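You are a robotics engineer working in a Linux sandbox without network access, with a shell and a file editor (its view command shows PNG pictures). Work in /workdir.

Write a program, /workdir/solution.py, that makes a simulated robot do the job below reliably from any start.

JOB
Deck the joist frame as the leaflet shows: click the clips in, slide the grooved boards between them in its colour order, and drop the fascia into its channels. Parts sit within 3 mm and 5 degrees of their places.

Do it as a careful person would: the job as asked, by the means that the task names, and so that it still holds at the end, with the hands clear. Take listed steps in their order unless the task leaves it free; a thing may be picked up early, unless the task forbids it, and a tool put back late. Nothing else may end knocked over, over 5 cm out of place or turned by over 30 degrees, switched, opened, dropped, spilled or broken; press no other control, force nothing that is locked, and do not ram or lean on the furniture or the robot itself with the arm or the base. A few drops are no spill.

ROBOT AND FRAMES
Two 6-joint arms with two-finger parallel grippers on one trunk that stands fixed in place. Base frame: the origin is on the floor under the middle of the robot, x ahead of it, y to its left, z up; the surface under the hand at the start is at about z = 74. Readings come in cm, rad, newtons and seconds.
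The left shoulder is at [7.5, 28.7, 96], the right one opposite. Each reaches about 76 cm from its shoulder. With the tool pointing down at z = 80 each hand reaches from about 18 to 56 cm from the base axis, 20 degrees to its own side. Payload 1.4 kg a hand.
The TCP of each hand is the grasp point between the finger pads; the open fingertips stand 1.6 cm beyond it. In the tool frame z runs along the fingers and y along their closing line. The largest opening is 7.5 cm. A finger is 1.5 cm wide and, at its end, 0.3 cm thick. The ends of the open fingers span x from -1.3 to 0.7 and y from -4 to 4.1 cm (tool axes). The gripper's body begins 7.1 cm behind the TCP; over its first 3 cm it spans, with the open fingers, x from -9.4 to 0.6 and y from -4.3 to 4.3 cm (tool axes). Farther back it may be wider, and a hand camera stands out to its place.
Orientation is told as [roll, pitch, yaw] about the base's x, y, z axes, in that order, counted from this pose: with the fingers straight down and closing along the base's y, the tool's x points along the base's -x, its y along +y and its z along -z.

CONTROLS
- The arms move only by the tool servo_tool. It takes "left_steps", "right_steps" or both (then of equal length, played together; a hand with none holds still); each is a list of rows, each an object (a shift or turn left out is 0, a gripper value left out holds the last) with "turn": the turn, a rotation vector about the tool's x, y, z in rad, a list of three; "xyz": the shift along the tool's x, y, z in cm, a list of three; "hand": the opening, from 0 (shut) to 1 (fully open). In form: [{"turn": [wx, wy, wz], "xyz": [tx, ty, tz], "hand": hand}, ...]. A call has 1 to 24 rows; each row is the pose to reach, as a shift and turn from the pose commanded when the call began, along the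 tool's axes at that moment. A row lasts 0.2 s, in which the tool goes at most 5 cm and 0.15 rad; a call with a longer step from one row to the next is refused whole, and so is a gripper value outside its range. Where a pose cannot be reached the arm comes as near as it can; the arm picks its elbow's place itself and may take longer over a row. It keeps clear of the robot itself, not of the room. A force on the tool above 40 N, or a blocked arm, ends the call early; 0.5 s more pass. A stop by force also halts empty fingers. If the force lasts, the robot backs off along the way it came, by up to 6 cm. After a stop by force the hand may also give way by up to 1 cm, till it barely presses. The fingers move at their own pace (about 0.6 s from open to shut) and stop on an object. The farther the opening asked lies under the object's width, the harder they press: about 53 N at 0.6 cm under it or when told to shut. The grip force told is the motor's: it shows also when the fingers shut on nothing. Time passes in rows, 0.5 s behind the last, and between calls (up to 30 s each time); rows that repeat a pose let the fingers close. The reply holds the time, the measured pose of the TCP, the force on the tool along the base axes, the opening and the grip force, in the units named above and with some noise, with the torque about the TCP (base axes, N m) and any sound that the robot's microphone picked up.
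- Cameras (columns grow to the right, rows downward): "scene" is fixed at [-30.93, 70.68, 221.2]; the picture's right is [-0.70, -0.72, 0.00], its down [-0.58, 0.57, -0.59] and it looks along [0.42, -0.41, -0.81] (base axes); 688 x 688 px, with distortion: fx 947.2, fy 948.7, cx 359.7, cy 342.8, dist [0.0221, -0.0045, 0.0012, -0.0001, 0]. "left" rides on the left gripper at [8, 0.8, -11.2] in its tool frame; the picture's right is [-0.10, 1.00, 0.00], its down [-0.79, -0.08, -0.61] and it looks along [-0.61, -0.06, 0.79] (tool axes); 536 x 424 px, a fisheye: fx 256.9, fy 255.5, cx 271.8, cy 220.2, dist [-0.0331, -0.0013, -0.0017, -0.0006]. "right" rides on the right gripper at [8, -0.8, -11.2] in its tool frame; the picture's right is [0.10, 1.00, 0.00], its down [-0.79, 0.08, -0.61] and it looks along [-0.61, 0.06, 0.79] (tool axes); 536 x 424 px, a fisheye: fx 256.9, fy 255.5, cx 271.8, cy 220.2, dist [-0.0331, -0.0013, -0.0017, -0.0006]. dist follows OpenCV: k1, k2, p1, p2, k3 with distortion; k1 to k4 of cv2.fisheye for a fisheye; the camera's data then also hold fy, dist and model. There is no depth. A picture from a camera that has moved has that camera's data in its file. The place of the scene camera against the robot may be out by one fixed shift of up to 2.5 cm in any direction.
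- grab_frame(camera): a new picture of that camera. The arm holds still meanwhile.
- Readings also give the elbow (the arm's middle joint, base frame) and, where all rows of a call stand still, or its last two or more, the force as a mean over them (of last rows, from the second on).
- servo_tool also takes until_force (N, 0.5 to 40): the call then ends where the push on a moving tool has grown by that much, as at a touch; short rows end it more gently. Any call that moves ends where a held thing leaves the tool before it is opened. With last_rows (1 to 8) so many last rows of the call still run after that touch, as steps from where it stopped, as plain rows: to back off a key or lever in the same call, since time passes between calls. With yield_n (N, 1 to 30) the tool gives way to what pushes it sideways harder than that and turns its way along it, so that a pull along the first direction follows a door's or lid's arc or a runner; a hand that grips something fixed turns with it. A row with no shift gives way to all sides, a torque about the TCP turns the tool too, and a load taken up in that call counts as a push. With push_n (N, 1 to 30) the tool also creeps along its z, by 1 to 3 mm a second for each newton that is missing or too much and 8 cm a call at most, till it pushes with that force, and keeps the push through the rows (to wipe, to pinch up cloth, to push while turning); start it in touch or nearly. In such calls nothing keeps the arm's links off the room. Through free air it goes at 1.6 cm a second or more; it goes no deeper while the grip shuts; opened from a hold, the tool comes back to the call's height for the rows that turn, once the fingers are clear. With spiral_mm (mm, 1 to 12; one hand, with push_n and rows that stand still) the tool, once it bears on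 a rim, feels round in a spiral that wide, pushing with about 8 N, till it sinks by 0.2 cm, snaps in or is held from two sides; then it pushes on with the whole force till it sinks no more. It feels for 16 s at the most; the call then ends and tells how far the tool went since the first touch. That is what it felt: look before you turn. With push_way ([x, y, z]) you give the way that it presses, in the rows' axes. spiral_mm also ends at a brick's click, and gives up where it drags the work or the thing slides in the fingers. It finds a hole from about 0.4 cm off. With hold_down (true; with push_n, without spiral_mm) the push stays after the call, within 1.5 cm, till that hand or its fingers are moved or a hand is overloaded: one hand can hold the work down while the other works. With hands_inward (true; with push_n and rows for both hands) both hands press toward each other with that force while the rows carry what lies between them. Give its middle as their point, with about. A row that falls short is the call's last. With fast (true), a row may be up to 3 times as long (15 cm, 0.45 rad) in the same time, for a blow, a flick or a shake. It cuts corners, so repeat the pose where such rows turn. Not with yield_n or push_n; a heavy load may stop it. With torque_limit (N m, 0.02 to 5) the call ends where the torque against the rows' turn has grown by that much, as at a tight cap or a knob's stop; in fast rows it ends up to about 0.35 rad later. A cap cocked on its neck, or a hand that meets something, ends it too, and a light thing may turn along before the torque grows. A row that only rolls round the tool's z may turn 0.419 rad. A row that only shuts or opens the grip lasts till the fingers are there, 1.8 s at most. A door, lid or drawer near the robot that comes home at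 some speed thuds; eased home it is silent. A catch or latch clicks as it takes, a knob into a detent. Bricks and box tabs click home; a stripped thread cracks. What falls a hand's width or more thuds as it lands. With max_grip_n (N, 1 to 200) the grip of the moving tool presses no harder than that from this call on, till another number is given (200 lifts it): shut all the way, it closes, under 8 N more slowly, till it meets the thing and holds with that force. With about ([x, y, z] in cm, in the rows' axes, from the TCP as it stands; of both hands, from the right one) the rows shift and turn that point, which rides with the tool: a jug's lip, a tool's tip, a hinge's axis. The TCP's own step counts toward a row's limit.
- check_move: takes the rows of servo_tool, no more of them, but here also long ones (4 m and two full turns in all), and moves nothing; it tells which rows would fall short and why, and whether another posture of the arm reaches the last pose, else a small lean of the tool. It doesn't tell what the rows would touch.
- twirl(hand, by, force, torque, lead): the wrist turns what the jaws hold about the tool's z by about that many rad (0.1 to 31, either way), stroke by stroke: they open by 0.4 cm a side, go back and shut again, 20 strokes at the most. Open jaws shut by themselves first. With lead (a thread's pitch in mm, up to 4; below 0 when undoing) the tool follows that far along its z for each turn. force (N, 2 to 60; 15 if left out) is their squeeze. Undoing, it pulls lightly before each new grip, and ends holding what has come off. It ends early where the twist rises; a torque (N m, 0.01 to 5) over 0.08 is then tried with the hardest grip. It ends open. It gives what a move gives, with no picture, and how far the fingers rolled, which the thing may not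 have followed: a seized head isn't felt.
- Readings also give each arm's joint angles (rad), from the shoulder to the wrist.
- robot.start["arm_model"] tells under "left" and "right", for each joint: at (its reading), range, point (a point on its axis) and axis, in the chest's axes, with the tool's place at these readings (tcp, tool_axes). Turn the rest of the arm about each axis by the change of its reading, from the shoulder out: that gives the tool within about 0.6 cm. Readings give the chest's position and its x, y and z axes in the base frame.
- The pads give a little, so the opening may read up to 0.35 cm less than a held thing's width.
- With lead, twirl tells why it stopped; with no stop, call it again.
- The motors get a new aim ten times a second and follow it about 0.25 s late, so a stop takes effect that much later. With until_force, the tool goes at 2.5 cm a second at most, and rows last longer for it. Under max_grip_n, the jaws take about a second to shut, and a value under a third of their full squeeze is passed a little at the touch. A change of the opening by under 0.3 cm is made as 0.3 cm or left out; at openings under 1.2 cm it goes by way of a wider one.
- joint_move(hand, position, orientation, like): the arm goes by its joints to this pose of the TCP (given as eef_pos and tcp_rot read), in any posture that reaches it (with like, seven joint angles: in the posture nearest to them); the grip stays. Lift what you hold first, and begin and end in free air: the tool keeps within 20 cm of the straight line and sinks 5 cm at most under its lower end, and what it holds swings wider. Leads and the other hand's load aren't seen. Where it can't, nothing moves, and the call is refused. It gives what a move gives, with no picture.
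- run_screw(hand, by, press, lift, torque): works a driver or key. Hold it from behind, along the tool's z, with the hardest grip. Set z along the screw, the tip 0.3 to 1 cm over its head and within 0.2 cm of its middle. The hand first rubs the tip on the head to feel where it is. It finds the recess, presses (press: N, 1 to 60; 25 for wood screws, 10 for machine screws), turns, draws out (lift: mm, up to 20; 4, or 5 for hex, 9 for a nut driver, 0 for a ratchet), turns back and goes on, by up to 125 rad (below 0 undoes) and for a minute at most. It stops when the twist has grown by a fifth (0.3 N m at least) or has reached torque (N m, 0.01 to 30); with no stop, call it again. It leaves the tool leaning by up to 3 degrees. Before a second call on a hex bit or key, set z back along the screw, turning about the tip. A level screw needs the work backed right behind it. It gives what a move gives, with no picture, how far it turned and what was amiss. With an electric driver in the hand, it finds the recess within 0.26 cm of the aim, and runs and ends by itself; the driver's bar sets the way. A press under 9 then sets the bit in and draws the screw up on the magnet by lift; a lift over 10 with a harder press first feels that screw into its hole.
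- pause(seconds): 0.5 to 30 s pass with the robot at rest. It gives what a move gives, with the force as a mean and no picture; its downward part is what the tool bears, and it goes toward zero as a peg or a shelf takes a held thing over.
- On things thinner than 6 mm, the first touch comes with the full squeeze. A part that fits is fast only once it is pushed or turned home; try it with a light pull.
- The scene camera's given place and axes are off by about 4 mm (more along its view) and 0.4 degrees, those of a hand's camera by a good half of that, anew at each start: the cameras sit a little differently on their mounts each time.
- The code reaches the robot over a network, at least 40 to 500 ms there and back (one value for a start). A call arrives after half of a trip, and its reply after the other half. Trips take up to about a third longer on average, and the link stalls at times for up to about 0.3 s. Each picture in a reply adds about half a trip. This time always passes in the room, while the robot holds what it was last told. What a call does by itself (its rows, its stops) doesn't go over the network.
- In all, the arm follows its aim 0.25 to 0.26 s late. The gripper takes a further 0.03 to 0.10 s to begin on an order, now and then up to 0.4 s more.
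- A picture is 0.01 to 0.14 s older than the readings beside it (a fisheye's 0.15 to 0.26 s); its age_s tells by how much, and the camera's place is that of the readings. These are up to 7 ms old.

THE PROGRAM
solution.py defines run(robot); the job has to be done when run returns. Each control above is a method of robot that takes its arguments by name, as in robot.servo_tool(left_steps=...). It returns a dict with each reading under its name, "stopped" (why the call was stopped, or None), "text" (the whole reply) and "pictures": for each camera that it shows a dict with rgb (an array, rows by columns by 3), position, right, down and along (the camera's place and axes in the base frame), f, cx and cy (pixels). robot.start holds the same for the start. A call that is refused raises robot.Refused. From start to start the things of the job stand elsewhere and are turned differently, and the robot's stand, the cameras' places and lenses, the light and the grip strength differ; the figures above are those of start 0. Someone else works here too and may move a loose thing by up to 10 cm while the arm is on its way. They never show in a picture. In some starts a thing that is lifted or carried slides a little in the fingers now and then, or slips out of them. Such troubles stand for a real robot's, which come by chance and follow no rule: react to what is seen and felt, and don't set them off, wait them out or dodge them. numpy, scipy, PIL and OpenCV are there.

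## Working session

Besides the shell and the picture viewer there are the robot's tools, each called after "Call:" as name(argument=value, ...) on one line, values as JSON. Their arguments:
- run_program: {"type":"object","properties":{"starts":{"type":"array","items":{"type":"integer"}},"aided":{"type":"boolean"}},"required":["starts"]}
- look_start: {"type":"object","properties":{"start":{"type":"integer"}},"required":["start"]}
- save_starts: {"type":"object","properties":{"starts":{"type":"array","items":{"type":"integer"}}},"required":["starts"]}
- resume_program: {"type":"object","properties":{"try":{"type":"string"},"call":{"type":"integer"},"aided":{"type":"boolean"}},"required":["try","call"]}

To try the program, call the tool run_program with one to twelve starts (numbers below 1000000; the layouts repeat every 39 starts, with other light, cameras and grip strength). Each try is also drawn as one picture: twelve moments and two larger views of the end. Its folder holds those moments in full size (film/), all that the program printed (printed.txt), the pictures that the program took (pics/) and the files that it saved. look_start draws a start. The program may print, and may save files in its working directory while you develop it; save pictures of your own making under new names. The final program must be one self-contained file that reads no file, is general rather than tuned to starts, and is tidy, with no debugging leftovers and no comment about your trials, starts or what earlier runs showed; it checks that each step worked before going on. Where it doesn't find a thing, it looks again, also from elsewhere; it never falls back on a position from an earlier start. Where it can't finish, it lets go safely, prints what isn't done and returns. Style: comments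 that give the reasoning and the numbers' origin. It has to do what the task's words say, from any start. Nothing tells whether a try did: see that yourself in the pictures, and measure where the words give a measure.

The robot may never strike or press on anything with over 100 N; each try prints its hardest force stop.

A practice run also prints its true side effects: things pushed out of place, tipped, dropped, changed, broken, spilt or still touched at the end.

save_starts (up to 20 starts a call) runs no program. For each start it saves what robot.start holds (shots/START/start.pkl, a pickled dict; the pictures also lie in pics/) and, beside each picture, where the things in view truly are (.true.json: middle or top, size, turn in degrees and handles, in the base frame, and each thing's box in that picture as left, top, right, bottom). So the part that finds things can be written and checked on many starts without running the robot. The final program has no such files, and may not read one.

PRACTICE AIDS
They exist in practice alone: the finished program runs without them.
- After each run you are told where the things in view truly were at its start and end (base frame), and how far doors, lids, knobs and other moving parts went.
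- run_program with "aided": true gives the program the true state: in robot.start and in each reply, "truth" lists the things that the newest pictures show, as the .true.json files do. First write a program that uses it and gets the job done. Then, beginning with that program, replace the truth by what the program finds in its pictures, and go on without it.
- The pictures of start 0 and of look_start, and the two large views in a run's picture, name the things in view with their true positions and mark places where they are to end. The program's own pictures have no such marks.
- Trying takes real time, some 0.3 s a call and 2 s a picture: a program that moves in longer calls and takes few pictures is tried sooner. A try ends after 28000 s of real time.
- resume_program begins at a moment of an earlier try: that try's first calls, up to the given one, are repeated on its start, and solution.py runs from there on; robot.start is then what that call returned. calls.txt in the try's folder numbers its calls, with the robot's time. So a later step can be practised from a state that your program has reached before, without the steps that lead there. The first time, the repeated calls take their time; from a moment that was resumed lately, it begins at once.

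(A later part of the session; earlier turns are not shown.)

```bash
cd /workdir && cat src/10_geom.py src/20_vision.py src/30_parts.py
```

```text
import functools
import itertools

import cv2
import numpy as np
from scipy.spatial.transform import Rotation
import pickle  #DBG
np.set_printoptions(linewidth=200, suppress=True, precision=2)  #DBG
LOG = []  #DBG

# ---------------------------------------------------------------------------
# Poses: 4x4 matrices, lengths in cm, angles in degrees unless said otherwise
# ---------------------------------------------------------------------------

inv = np.linalg.inv
norm = np.linalg.norm
DOWN = np.diag([-1.0, 1.0, -1.0])  # tool axes at roll = pitch = yaw = 0


class Setback(Exception):
    """A step did not work; the text says what was seen."""


class Slip(Setback):
    """A held thing has left the fingers."""


def pose(p=(0, 0, 0), R=None):
    T = np.eye(4)
    T[:3, 3] = p
    if R is not None:
        T[:3, :3] = R
    return T


def shift(x=0.0, y=0.0, z=0.0):
    return pose((x, y, z))


def spin(roll=0.0, pitch=0.0, yaw=0.0):
    return pose(R=Rotation.from_euler('xyz', [roll, pitch, yaw], degrees=True).as_matrix())


def tool_at(p, lean=0.0, yaw=0.0):
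    """Tool pose with the fingers leaning forward from the vertical by `lean`."""
    return pose(p) @ spin(0, -lean, yaw) @ pose(R=DOWN)


def turned(rotvec):
    return Rotation.from_rotvec(rotvec).as_matrix()


def rotvec(R):
    return Rotation.from_matrix(R[:3, :3]).as_rotvec()


def apply(T, points):
    return np.asarray(points, float) @ T[:3, :3].T + T[:3, 3]


def between(A, B, part):
    return pose(A[:3, 3] + part * (B - A)[:3, 3], turned(part * rotvec(B[:3, :3] @ A[:3, :3].T)) @ A[:3, :3])


def heading(T):
    return np.degrees(np.arctan2(T[1, 0], T[0, 0]))


def tilt(T):
    return np.degrees(np.arccos(np.clip(T[2, 2], -1, 1)))


def corners(box):
    return np.array([(x, y, z) for x in box[0] for y in box[1] for z in box[2]], float)


def grown(box, margin):
    return np.array(box, float) + (-margin, margin)


def levelled(camera, seen, height):
    """The camera's true pose, given a thing that it has `seen` and that lies level at this height."""
    up = camera[:3, :3] @ seen[:3, 2]
    axis = np.cross(up, (0, 0, 1))
    camera = pose(camera[:3, 3], turned(axis / (norm(axis) + 1e-12) * np.arccos(min(up[2], 1))) @ camera[:3, :3])
    return shift(z=height - (camera @ seen)[2, 3]) @ camera


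def distance_to_box(points, T, box):
    local, (low, high) = apply(inv(T), points), np.array(box, float).T
    return norm(np.maximum(np.maximum(low - local, local - high), 0), axis=-1)


def show(T):  #DBG
    return f"{T[:3, 3]} {Rotation.from_matrix(T[:3, :3]).as_euler('xyz', degrees=True)}"  #DBG


# ---------------------------------------------------------------------------
# Seeing: the edges of a known shape are fitted to a hand camera's picture
# ---------------------------------------------------------------------------

# Colour mixes in which a thing's top face stands out from its sides and the table.
WOOD = (1.0, 0.0, -0.45)
LIGHT = (0.5, 0.35, 0.15)
RED = (1.2, -1.0, -0.2)
WARM = (1.5, 0.0, -1.2)  # the grey board is as bright as the table, but a sixth richer in red against blue
HUE_WEIGHTS = np.float32([1, 2, 2])  # for the three parts of a shade
MID = 128.0              # pictures are scaled so that the table has this value in all three colours

# The table within the arms' reach, in cells as wide as two pixels are from a lookout.
CELL = 0.4
GRID = np.stack(np.meshgrid(np.arange(10, 85, CELL), np.arange(-58, 66, CELL), indexing='ij'), -1)


class View:
    """One fisheye picture, with a mask of the pixels that the hand does not cover."""

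    def __init__(self, picture, table_colour):
        self.rgb = picture['rgb']
        self.colour = cv2.GaussianBlur(self.rgb * np.float32(MID / table_colour), (0, 0), 0.7)
        self.focal = np.array([picture['f'], picture['fy']])
        self.centre = np.array([picture['cx'], picture['cy']])
        self.dist = np.array(picture['dist'], float)
        self.free = np.zeros(self.rgb.shape[:2], np.uint8)
        # The lens draws a disc of about one focal length in radius.
        cv2.circle(self.free, tuple(int(c) for c in self.centre), int(0.99 * picture['f']), 1, -1)
        self.free[:3] = self.free[-3:] = 0
        self.blocks = []  # (pose before the camera, boxes) of other things that may stand in the way

    def bend(self, angle):
        a2, k = angle * angle, self.dist
        return 1 + a2 * (k[0] + a2 * (k[1] + a2 * (k[2] + a2 * k[3])))

    def project(self, points):
        r = np.hypot(points[..., 0], points[..., 1]) + 1e-9
        angle = np.minimum(np.arctan2(r, points[..., 2]), 1.6)
        return points[..., :2] * (angle * self.bend(angle) / r)[..., None] * self.focal + self.centre

    def rays(self, pixels):
        xy = (np.asarray(pixels, float) - self.centre) / self.focal
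        r = norm(xy, axis=-1, keepdims=True) + 1e-9
        angle = r
        for _ in range(6):
            angle = r / self.bend(angle)
        return np.concatenate([xy * np.sin(angle) / r, np.cos(angle)], axis=-1)

    def cover(self, points, margin=4):
        """Mask the convex outline of these points (camera frame) and a margin in pixels."""
        pairs = (points[:, None] + points[None]).reshape(-1, 3) / 2  # straight edges bulge in a fisheye
        hull = cv2.convexHull(self.project(pairs).astype(np.int32))
        cv2.fillConvexPoly(self.free, hull, 0)
        cv2.polylines(self.free, [hull], True, 0, 2 * margin + 1)

    def sees(self, pixels):
        return sample(self.free, pixels, cv2.INTER_NEAREST) > 0

    def shows(self, points):
        """Which of these points (camera frame) are in sight."""
        seen = self.sees(self.project(points))
        for T, boxes in self.blocks:
            seen &= ~behind(apply(inv(T), points), inv(T)[:3, 3], boxes)
        return seen

    def mix(self, tint):
        return self.colour @ np.float32(tint)

    def from_above(self, image, camera, height):
        """The image laid onto GRID at this height, and which cells are in sight."""
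        pixels = self.project(apply(inv(camera), np.dstack([GRID, np.full(GRID.shape[:2], height)])))
        return sample(image, pixels), self.sees(pixels)


def shade(colours):
    """Logs of green, red/green and green/blue, all 0 for the table."""
    red, green, blue = np.moveaxis(np.log(np.maximum(colours, 2) / MID), -1, 0)
    return np.stack([green, red - green, green - blue], -1)


def sample(image, pixels, how=cv2.INTER_LINEAR):
    flat = np.asarray(pixels, np.float32).reshape(-1, 2)
    n = len(flat)
    grid = np.resize(flat, (n // 1000 + 1, 1000, 2))  # remap takes no side over 32767
    values = cv2.remap(image, grid, None, how).reshape((-1,) + image.shape[2:])[:n]
    return values.reshape(np.shape(pixels)[:-1] + image.shape[2:])


class Shape:
    """Sample points on a rigid thing's edges, and the boxes that can hide them.

    An edge is (start, end, bright, count); `bright` points from the edge into
    the side that looks brighter in `tint`.
    """

    def __init__(self, edges, tint, solids=()):
        points, along, bright = [], [], []
        for a, b, side, count in edges:
            a, b = np.array(a, float), np.array(b, float)
            for t in (np.arange(count) + 0.5) / count:
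                points.append(a + t * (b - a))
                along.append((b - a) / norm(b - a))
                bright.append(side)
        self.points, self.along, self.bright = np.array(points), np.array(along), np.array(bright, float)
        self.tint, self.solids = tint, list(solids)
        self.tints = np.tile(tint, (len(points), 1))  # per sample, for edges that show in another mix

    def only(self, keep):
        self.points, self.along, self.bright, self.tints = (a[keep] for a in (self.points, self.along, self.bright, self.tints))
        return self

    def outline(self, view, T):
        """Pixels of the samples, their normals towards the bright side, and which are in sight."""
        pixels = view.project(apply(T, self.points))
        along = view.project(apply(T, self.points + 0.02 * self.along)) - pixels
        normals = along[:, ::-1] * [-1, 1] / (norm(along, axis=1, keepdims=True) + 1e-9)
        side = view.project(apply(T, self.points + 0.02 * self.bright)) - pixels
        normals *= np.sign((normals * side).sum(1, keepdims=True) + 1e-12)
        return pixels, normals, view.shows(apply(T, self.points)) & ~behind(self.points, inv(T)[:3, 3], self.solids)


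def silhouette(view, T, parts, spacing=0.12):
    """The outline of a dark thing made of convex parts, as it shows from about this pose."""
    flats = [view.project(apply(T, part)).astype(np.float32) for part in parts]
    hulls = [cv2.convexHull(flat, returnPoints=False).ravel() for flat in flats]
    eye, edges = inv(T)[:3, 3], []
    for part, hull in zip(parts, hulls):
        for a, b in zip(part[hull], part[np.roll(hull, 1)]):
            out = np.cross(b - a, a - eye)
            out *= np.sign(out @ (a - part.mean(0))) / norm(out)
            # Blur rounds the corners, so the last millimetre at either end is left out.
            length = norm(np.cross(b - a, a - eye)) / norm(a - eye)
            if length > 0.25:
                trim = (b - a) * 0.08 / length
                edges.append((a + trim, b - trim, out, max(1, round((length - 0.16) / spacing))))
    shape = Shape(edges, LIGHT)
    outside = view.project(apply(T, shape.points + 0.08 * shape.bright))
    keep = [all(cv2.pointPolygonTest(flat[hull], tuple(pixel), False) < 0 for flat, hull in zip(flats, hulls))
            for pixel in outside]
    return shape.only(keep)


def behind(points, eye, boxes):
    """Which points are hidden from the eye by one of the boxes (shrunk so their own edges show)."""
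    way = eye - points
    way[np.abs(way) < 1e-9] = 1e-9
    hidden = np.zeros(len(points), bool)
    for box in boxes:
        low, high = np.array(box, float).T
        a, b = (low + 0.03 - points) / way, (high - 0.03 - points) / way
        enter, leave = np.minimum(a, b).max(1), np.maximum(a, b).min(1)
        hidden |= (leave > np.maximum(enter, 0)) & (enter < 1)
    return hidden


def edge_offsets(image, tints, pixels, normals, reach, weak=0.06):
    """Offset in pixels along each normal to the clearest dark-to-bright step, and whether there is one."""
    steps = np.arange(-reach - 1.5, reach + 1.51, 0.5)
    across = normals[:, ::-1] * [-1.2, 1.2]
    lines = pixels[:, None] + steps[None, :, None] * normals[:, None]
    colours = sum(sample(image, lines + k * across[:, None], cv2.INTER_CUBIC) for k in (-1, 0, 1)) / 3
    profile = (colours * tints[:, None]).sum(2)
    rise, steps = profile[:, 4:] - profile[:, :-4], steps[2:-2]
    mid = rise[:, 1:-1]
    peaks = (mid >= rise[:, :-2]) & (mid >= rise[:, 2:]) & (mid > weak * (np.abs(profile[:, 3:-3]) + 25))
    merit = np.where(peaks, np.sqrt(np.abs(mid)) * np.exp(-0.5 * (steps[1:-1] / reach) ** 2), 0)
    rows, k = np.arange(len(pixels)), merit.argmax(1) + 1
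    a, b, c = rise[rows, k - 1], rise[rows, k], rise[rows, k + 1]
    return steps[k] + 0.25 * (a - c) / np.minimum(a - 2 * b + c, -1e-6), merit.max(1) > 0


def nudged(T, step):
    return T @ pose(step[:3], turned(step[3:]))


class Fit:
    """A shape's pose in the camera frame; `share` of the `count` samples in sight lie on an edge."""

    def __init__(self, T, share, count):
        self.T, self.share, self.count = T, share, count

    def hits(self):
        return self.share * self.count


def refine(view, shape, guess, slack, reaches=(6, 4, 3, 2, 2), start=None):
    """Gauss-Newton fit of a pose to the picture's edges.

    `slack` holds the expected errors of the guess along (cm) and about
    (degrees) the shape's own axes; they settle what the edges leave open.
    """
    prior = 1 / np.r_[slack[:3], np.radians(slack[3:])] ** 2
    T = guess if start is None else start
    for reach in reaches:
        pixels, normals, seen = shape.outline(view, T)
        offsets, found = edge_offsets(view.colour, shape.tints, pixels, normals, reach)
        slope = np.stack([((view.project(apply(T, shape.points + 0.01 * axis)) - pixels) * normals).sum(1) / 0.01
                          for axis in np.eye(3)], 1)
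        J = np.hstack([slope, np.cross(shape.points, slope)])
        drift = inv(guess) @ T
        drift = np.r_[drift[:3, 3], rotvec(drift)]
        step = np.zeros(6)
        for scale in (reach, reach / 2, reach / 4, reach / 4):
            # Edges are good to about 0.5 px; far outliers count next to nothing.
            weight = (seen & found) / (1 + ((offsets - J @ step) / scale) ** 2) ** 2 / 0.5 ** 2
            step = np.linalg.solve(J.T @ (weight[:, None] * J) + np.diag(prior), J.T @ (weight * offsets) - prior * drift)
        T = nudged(T, step)
    hits = seen & found & (np.abs(offsets - J @ step) < 0.9)
    return Fit(T, hits.sum() / max(seen.sum(), 1), int(seen.sum()))


def search(view, shape, guess, slack, radius=24, starts=1):
    """Like refine, but first slides the outline over the picture by up to `radius` pixels.

    Further starts are drawn from the slack, for guesses that are off in scale or turn too.
    """
    tints, kinds = np.unique(shape.tints, axis=0, return_inverse=True)
    images = [cv2.GaussianBlur(view.mix(tint), (0, 0), 1.5) for tint in tints]
    slopes = [np.dstack(np.gradient(image)[::-1]) / (np.abs(image)[..., None] + 25) * view.free[..., None] for image in images]
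    span = np.arange(-radius, radius + 1, 2.0)
    slides = np.stack(np.meshgrid(span, span), -1).reshape(-1, 2)
    draws = np.random.default_rng(0).normal(size=(starts, 6)) * np.r_[slack[:3], np.radians(slack[3:])]
    draws[0] = 0
    fits = []
    for draw in draws:
        T = nudged(guess, draw)
        pixels, normals, seen = shape.outline(view, T)
        if seen.sum() < 8:
            continue
        merit = 0
        for kind, slope in enumerate(slopes):
            own = seen & (kinds.ravel() == kind)
            merit += np.tanh((sample(slope, pixels[own] + slides[:, None]) * normals[own]).sum(2) / 0.04).sum(1)
        pixels = pixels[seen]
        slide = slides[np.argmax(merit * (1 - 0.1 * (slides ** 2).sum(1) / radius ** 2))]
        before, after = view.rays(pixels.mean(0)), view.rays(pixels.mean(0) + slide)
        T = pose((after - before) * norm(apply(T, shape.points[seen].mean(0)))) @ T
        fits.append(refine(view, shape, guess, slack, (8, 6, 4, 3, 2, 2), T))
    return max(fits, key=Fit.hits, default=Fit(guess, 0.0, 0))


def box_outline(size, T, groove=()):
    """The edges of a box (axes amid its top) that show when it stands like this before the camera.

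    `groove` holds the heights between which one runs along either side.
    """
    half, axes, edges = np.array(size) / 2 - 0.03, np.eye(3), []  # the edges are slightly rounded
    middle = -size[2] / 2 * axes[2]
    eye = inv(T)[:3, 3] - middle
    for a, b, c in ((0, 1, 2), (0, 2, 1), (1, 2, 0)):
        for sa, sb in ((1, 1), (1, -1), (-1, 1), (-1, -1)):
            spot, run = sa * half[a] * axes[a] + sb * half[b] * axes[b], (half[c] - 0.15) * axes[c]
            way = eye - spot
            # How wide the two faces look (rad; below 0 when turned away). One of under 4 px blurs into its edge.
            widths = np.array([sa * way[a] * size[b], sb * way[b] * size[a]]) / (way @ way)
            if widths.max() > 0 and not 0 < widths.min() < 0.015:
                inward = np.cross(run, way) / norm(np.cross(run, way))
                edges.append((middle + spot - run, middle + spot + run, inward * np.sign(-inward @ spot), int(np.clip(4 * size[c], 6, 45))))
    if (abs(eye[1]) - half[1]) * size[2] / (eye @ eye) > 0.03:
        side, end = np.sign(eye[1]) * half[1], half[0] - 0.15
        edges += [((-end, side, z), (end, side, z), (0, 0, lip), 25) for z, lip in zip(groove, (-1, 1))]
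    return Shape(edges, LIGHT)


def track(view, thing, guess, slack):
    """Fit a box against any background: its edges are where its own hue gives way to any other colour.

    Poses are drawn from the slack, then ever closer round the best ones, and the last are refined.
    """
    def own(shades):
        # The hue of its top, give or take 0.2. On its sides that deepens, and the wood's glow makes it yellower.
        off = shades[..., 1:] - np.clip(shades[..., 1:], thing.colour[1:], 2.5 * thing.colour[1:] + (0, 0.5))
        return np.exp(-(norm(off, axis=-1) / 0.27) ** 4)

    spread, draw = np.r_[slack[:3], np.radians(slack[3:])], np.random.default_rng(0).normal
    shape, best = box_outline(thing.size, guess, thing.groove), np.zeros((1, 6))
    _, normals, seen = shape.outline(view, guess)
    blocked = ~seen & view.sees(view.project(apply(guess, shape.points)))
    for scale, width, keep in ((1, 4, 40), (0.4, 3, 20), (0.2, 2.5, 10), (0.1, 2, 4)):
        shades = cv2.GaussianBlur(shade(view.colour), (0, 0), width / 3)
        tries = np.vstack([best, np.resize(best, (2000, 6)) + scale * draw(size=(2000, 6))])
        moves = tries * spread
        pixels = view.project(apply(guess, shape.points @ turned(moves[:, 3:]).transpose(0, 2, 1) + moves[:, None, :3]))
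        inside, outside = (sample(shades, pixels + way * normals) for way in (width, -width))
        steps = np.tanh(norm((inside - outside) * HUE_WEIGHTS, axis=-1) / 0.2) * own(inside)
        # A sample out of sight counts like a doubtful edge, and a far-fetched pose has to be clearly better.
        merit = np.where(view.sees(pixels) & ~blocked, steps, 0.5).mean(1)
        best = tries[np.argsort(0.004 * (tries ** 2).sum(1) - merit)[:keep]]
    fits = []
    for move in best * spread:
        T = nudged(guess, move)
        for reaches in ((3, 2), (2, 2)):
            shape = box_outline(thing.size, T, thing.groove)
            pixels, normals, _ = shape.outline(view, T)
            inside, outside = (sample(view.colour, pixels + way * normals) for way in (2.5, -2.5))
            change = inside - outside
            change = 3 * change - 2 * change.mean(1, keepdims=True)  # hue counts threefold: grain and shadows leave it alone
            distinct = (norm((shade(inside) - shade(outside)) * HUE_WEIGHTS, axis=1) > 0.05) & (own(shade(inside)) > 0.3)
            shape.tints = distinct[:, None] * change / (norm(change, axis=1, keepdims=True) + 1e-9)
            fit = refine(view, shape, guess, slack, reaches, T)
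            T = fit.T
        fits.append(fit)
    return max(fits, key=Fit.hits)


def sweep(view, camera, height, shape, yaws, likeness=None, keep=1):
    """Level poses anywhere on the table at which the shape's top edges show best, with their merits.

    `likeness` is an image of how well each pixel's colour suits the thing's top.
    """
    top, seen = view.from_above(view.mix(shape.tint), camera, height)
    top = cv2.GaussianBlur(top, (0, 0), 1.0)
    slope = np.dstack(np.gradient(top)) / (np.abs(top)[..., None] + 25)
    slope *= (cv2.erode(seen.astype(np.uint8), np.ones((3, 3))) / (norm(slope, axis=2) + 0.03))[..., None]
    on_top = np.abs(shape.points[:, 2]) < 0.01
    points, inward = shape.points[on_top], shape.bright[on_top]
    reach = int(norm(points, axis=1).max() / CELL) + 2

    def summed(image, spots, weights):
        kernel = np.zeros((2 * reach + 1, 2 * reach + 1), np.float32)
        np.add.at(kernel, tuple(np.round(spots[:, :2] / CELL).astype(int).T + reach), weights)
        return cv2.filter2D(image.astype(np.float32), -1, kernel, borderType=cv2.BORDER_CONSTANT) / len(spots)

    if likeness is not None:
        likeness = view.from_above(likeness, camera, height)[0] * seen
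    merits = []
    for yaw in yaws:
        T, merit = spin(yaw=yaw), 0
        for axis in (0, 1):
            merit += summed(slope @ T[:2, axis], apply(T, points), inward[:, axis])
        if likeness is not None:
            merit = np.maximum(merit, 0) * summed(likeness, apply(T, np.vstack([0.3 * points, 0.7 * points])), 1)
        merits.append(merit)
    best, which, found = np.max(merits, 0), np.argmax(merits, 0), []
    for _ in range(keep):
        cell = np.unravel_index(best.argmax(), best.shape)
        found.append((best[cell], shift(*GRID[cell], height) @ spin(yaw=yaws[which[cell]])))
        best[norm(GRID - GRID[cell], axis=2) < 2] = -1
    return found


# ---------------------------------------------------------------------------
# The kit's measures, taken from pictures of it from several sides
# ---------------------------------------------------------------------------

TABLE = 74.0
# Frame axes: origin on the joists' top amid the eight slots, x towards the back stop, y to the left.
FRAME_HEIGHT = 5.0
JOIST_X, JOIST_HALF = 5.0, 1.91
SLOT_YS = (9.6, 3.2, -3.2, -9.6)
SLOT_HALF = (0.8, 0.3)
RAIL_IN, RAIL_OUT, RAIL_FRONT, RAIL_BACK = 11.52, 13.67, -8.55, 10.45
STOP_X, STOP_TOP = 8.55, 2.9
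FRAME_BOXES = [((-10.65, RAIL_BACK), (-RAIL_OUT, RAIL_OUT), (-FRAME_HEIGHT, 0)),
               ((-8.5, RAIL_BACK), (-RAIL_IN, RAIL_IN), (0, STOP_TOP))]
FRAME_SOLIDS = [((x - JOIST_HALF, x + JOIST_HALF), (-RAIL_IN, RAIL_IN), (-FRAME_HEIGHT, 0)) for x in (-JOIST_X, JOIST_X)] + \
               [((RAIL_FRONT, RAIL_BACK), y, (-FRAME_HEIGHT, 0)) for y in ((-RAIL_OUT, -RAIL_IN), (RAIL_IN, RAIL_OUT))] + \
               [((STOP_X, RAIL_BACK), (-RAIL_IN, RAIL_IN), (-FRAME_HEIGHT, STOP_TOP))]
LEAFLET_BOX = ((17, 35), (-34, 16), (-FRAME_HEIGHT, 22))  # it stands behind the frame and leans away
# The robot's own platform and shoulders, in base axes, with the margin that it keeps from them.
ROBOT_BOXES = [((-15, 16), (-45.5, 45.5), (TABLE, 90))] + [((0, 10.5), (y - 4.5, y + 4.5), (90, 104)) for y in (-30, 30)]
BOARD, GROOVE = (17.0, 5.6, 2.5), (-1.57, -0.82)  # the grooves' heights count from the board's top
HOME = 0.15  # a board counts as home this near the back stop: half of what the job allows
# Holder axes: origin amid its top, x along the clips' fins.
HOLDER_SEATS = [(x, y) for x in (-2.5, 2.5) for y in (5.7, 1.9, -1.9, -5.7)]
# Clip axes: origin where the fin stands on the wood, x along the fin.
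CLIP_TOP, CLIP_TENON = 2.45, 1.2
CLIP_BOX = ((-1.3, 1.3), (-0.95, 0.95), (-CLIP_TENON, CLIP_TOP))


def prism(plan, heights):
    """Corners of an upright prism whose plan is mirrored about x and y."""
    return np.array([(a * x, b * y, z) for x, y in plan for a in (1, -1) for b in (1, -1) for z in heights])


CLIP_PARTS = [prism([(0.77, 0.29)], (-CLIP_TENON, 0)),          # tenon
              prism([(0.81, 0.34), (1.3, 0.1)], (0, CLIP_TOP)),  # fin
              prism([(0.55, 0.94), (1.3, 0.6)], (1.14, 1.34))]   # wings


def clip_solids(x, y, z=0.0):
    """Boxes round a standing clip's fin and wings, with 1.5 mm to spare."""
    return [((x - 1.45, x + 1.45), (y - 0.45, y + 0.45), (z - 0.2, z + CLIP_TOP + 0.15)),
            ((x - 1.45, x + 1.45), (y - 1.1, y + 1.1), (z + 0.95, z + 1.55))]


def laid_box(lane, short, spare=0.0):
    """The box round a board that lies in a lane, this far short of the back stop."""
    return grown(((STOP_X - short - BOARD[0], STOP_X - short), (lane - BOARD[1] / 2, lane + BOARD[1] / 2), (0, BOARD[2])), spare)


def frame_shape(extra_solids=(), extra_edges=()):
    edges = list(extra_edges)
    for x in (-JOIST_X, JOIST_X):
        for s in (-1, 1):
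            edges.append(((x + s * JOIST_HALF, -RAIL_IN, 0), (x + s * JOIST_HALF, RAIL_IN, 0), (-s, 0, 0), 30))
            for y in SLOT_YS:
                dx, dy = s * SLOT_HALF[0], s * SLOT_HALF[1]
                edges.append(((x - 0.6, y + dy, 0), (x + 0.6, y + dy, 0), (0, s, 0), 4))
                edges.append(((x + dx, y - 0.1, 0), (x + dx, y + 0.1, 0), (s, 0, 0), 1))
    for s in (-1, 1):
        inner, outer = s * RAIL_IN, s * RAIL_OUT
        edges += [((RAIL_FRONT, outer, 0), (RAIL_BACK, outer, 0), (0, -s, 0), 30),
                  ((-3, inner, 0), (3, inner, 0), (0, s, 0), 10),
                  ((RAIL_FRONT, inner, 0), (-7, inner, 0), (0, s, 0), 3),
                  ((RAIL_FRONT, inner, 0), (RAIL_FRONT, outer, 0), (1, 0, 0), 5),
                  ((STOP_X, inner, STOP_TOP), (RAIL_BACK, inner, STOP_TOP), (0, -s, 0), 3)]
    edges.append(((STOP_X, -RAIL_IN, STOP_TOP), (STOP_X, RAIL_IN, STOP_TOP), (1, 0, 0), 24))
    return Shape(edges, WOOD, FRAME_SOLIDS + list(extra_solids))


class Thing:
    """A loose box on the table. Its axes start amid its top; `T` is where it was last seen.

    `colour` is the shade of its top, and `spread` how far its hue may stray from that.
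    """

    def __init__(self, name, size, tint, colour, spread=0.12):
        self.name, self.size, self.tint, self.colour, self.spread = name, size, tint, np.array(colour), spread
        self.box = ((-size[0] / 2, size[0] / 2), (-size[1] / 2, size[1] / 2), (-size[2], 0))
        self.height = TABLE + size[2]
        self.groove = GROOVE if size == BOARD else ()
        self.solids = []
        self.T = None

    def rest_at(self, T):
        self.T = shift(*T[:2, 3], self.height) @ spin(yaw=heading(T))

    def shape(self, seen=None):
        """The top's edges. Given its pose before the camera, those over a side in sight go by brightness."""
        edges, half = [], np.array([self.size[0] / 2, self.size[1] / 2, 0])
        for axis in (0, 1):
            run = half * np.eye(3)[1 - axis]
            for out in (np.eye(3)[axis], -np.eye(3)[axis]):
                edges.append((half * out - run, half * out + run, -out, max(6, int(3 * self.size[1 - axis]))))
        shape = Shape(edges, self.tint, self.solids)
        if seen is not None:
            ways = inv(seen)[:3, 3] - shape.points
            # The side's height as an angle; 0.008 rad are two pixels.
            shape.tints[self.size[2] * (ways * -shape.bright).sum(1) / (ways ** 2).sum(1) > 0.008] = LIGHT
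        return shape

    def likeness(self, colours):
        # The arms' shadows can halve the brightness, but leave the hue alone.
        return np.exp(-0.5 * norm((shade(colours) - self.colour) / (0.6, self.spread, self.spread), axis=-1) ** 2)

    def shows(self, view, fit):
        """Whether a fit has most of the outline in sight, on edges and round the right colour."""
        points = self.shape().points
        inner = apply(fit.T, np.vstack([0.4 * points, 0.85 * points]))
        pixels = view.project(inner[view.shows(inner)])
        likeness = np.quantile(self.likeness(sample(view.colour, pixels)), 0.7) if len(pixels) else 0
        print(f'   {self.name} {fit.share:.2f}/{fit.count} like {likeness:.2f}')  #DBG
        return fit.count > 0.6 * len(points) and fit.share > 0.75 and likeness > 0.3


# Outline of the open right gripper as its camera sees it (tool axes; the left one is its mirror
# image): per finger the pad's far edge and the outer edge, each from the tip back.
FINGER_OUTLINES = {
    -1: ([(0.26, -3.78, 1.79), (-1.15, -3.75, 1.04), (-4.47, -3.92, -2.98)],
         [(0.58, -4.02, 1.59), (0.60, -4.50, -1.19), (0.52, -6.12, -4.90), (0.35, -6.27, -6.10)]),
    1: ([(0.33, 3.82, 1.73), (-0.75, 3.74, 1.39), (-5.04, 3.97, -3.61)],
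        [(0.64, 4.01, 1.44), (0.64, 4.48, -1.20), (0.65, 6.28, -5.55)])}
FULL_GAP = 7.5


def finger_lines(mirror, gap):
    """Per finger: its side (+-1 along the tool's y) and both outlines at this opening."""
    for side, lines in FINGER_OUTLINES.items():
        closing = (0, side * (gap - FULL_GAP) / 2, 0)
        yield side * mirror, [(np.array(line) + closing) * (1, mirror, 1) for line in lines]


def hand_hull(mirror, gap):
    """Balls (centre in tool axes, radius) round the camera, its bracket, the wrist, the fingers and the body."""
    balls = [(8.8, -0.7 * mirror, -12.3, 2.0), (4, 0, -13, 1.0), (0, 0, -21, 4.5)]
    for s in (-1, 1):
        balls += [(x, s * (gap / 2 + r), z, r) for x, z, r in ((0, 1.3, 0.15), (0.2, -1.2, 0.4), (-2.6, -1.2, 0.4),
                                                               (0, -3.5, 0.8), (-0.6, -5.5, 1.2), (-6, -5.5, 1.2))]
        balls.append((-8.4, s * 3.3, -8, 1.2))
    return np.array(balls)


def hand_boxes(gap):
    """Boxes (tool axes) round the fingers' ends, their roots, the body, the wrist and the camera."""
    tips, roots = gap / 2 + 0.9, gap / 2 + 2.6
    return [((-3.4, 0.9), (-tips, tips), (-1.3, 1.9)), ((-6.5, 0.9), (-roots, roots), (-7, -1.3)),
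            ((-9.6, 2), (-5, 5), (-10.5, -6.5)), ((-6, 6), (-6, 6), (-28, -10.5)), ((0, 10.3), (-2.3, 2.3), (-14, -10.6))]


def finger_shape(mirror, gap):
    edges = []
    for side, lines in finger_lines(mirror, gap):
        for line, bright in zip(lines, (-side, side)):
            for a, b in zip(line, line[1:]):
                edges.append((a + 0.1 * (b - a), b - 0.1 * (b - a), (0, bright, 0), 8))
    return Shape(edges, LIGHT)
```

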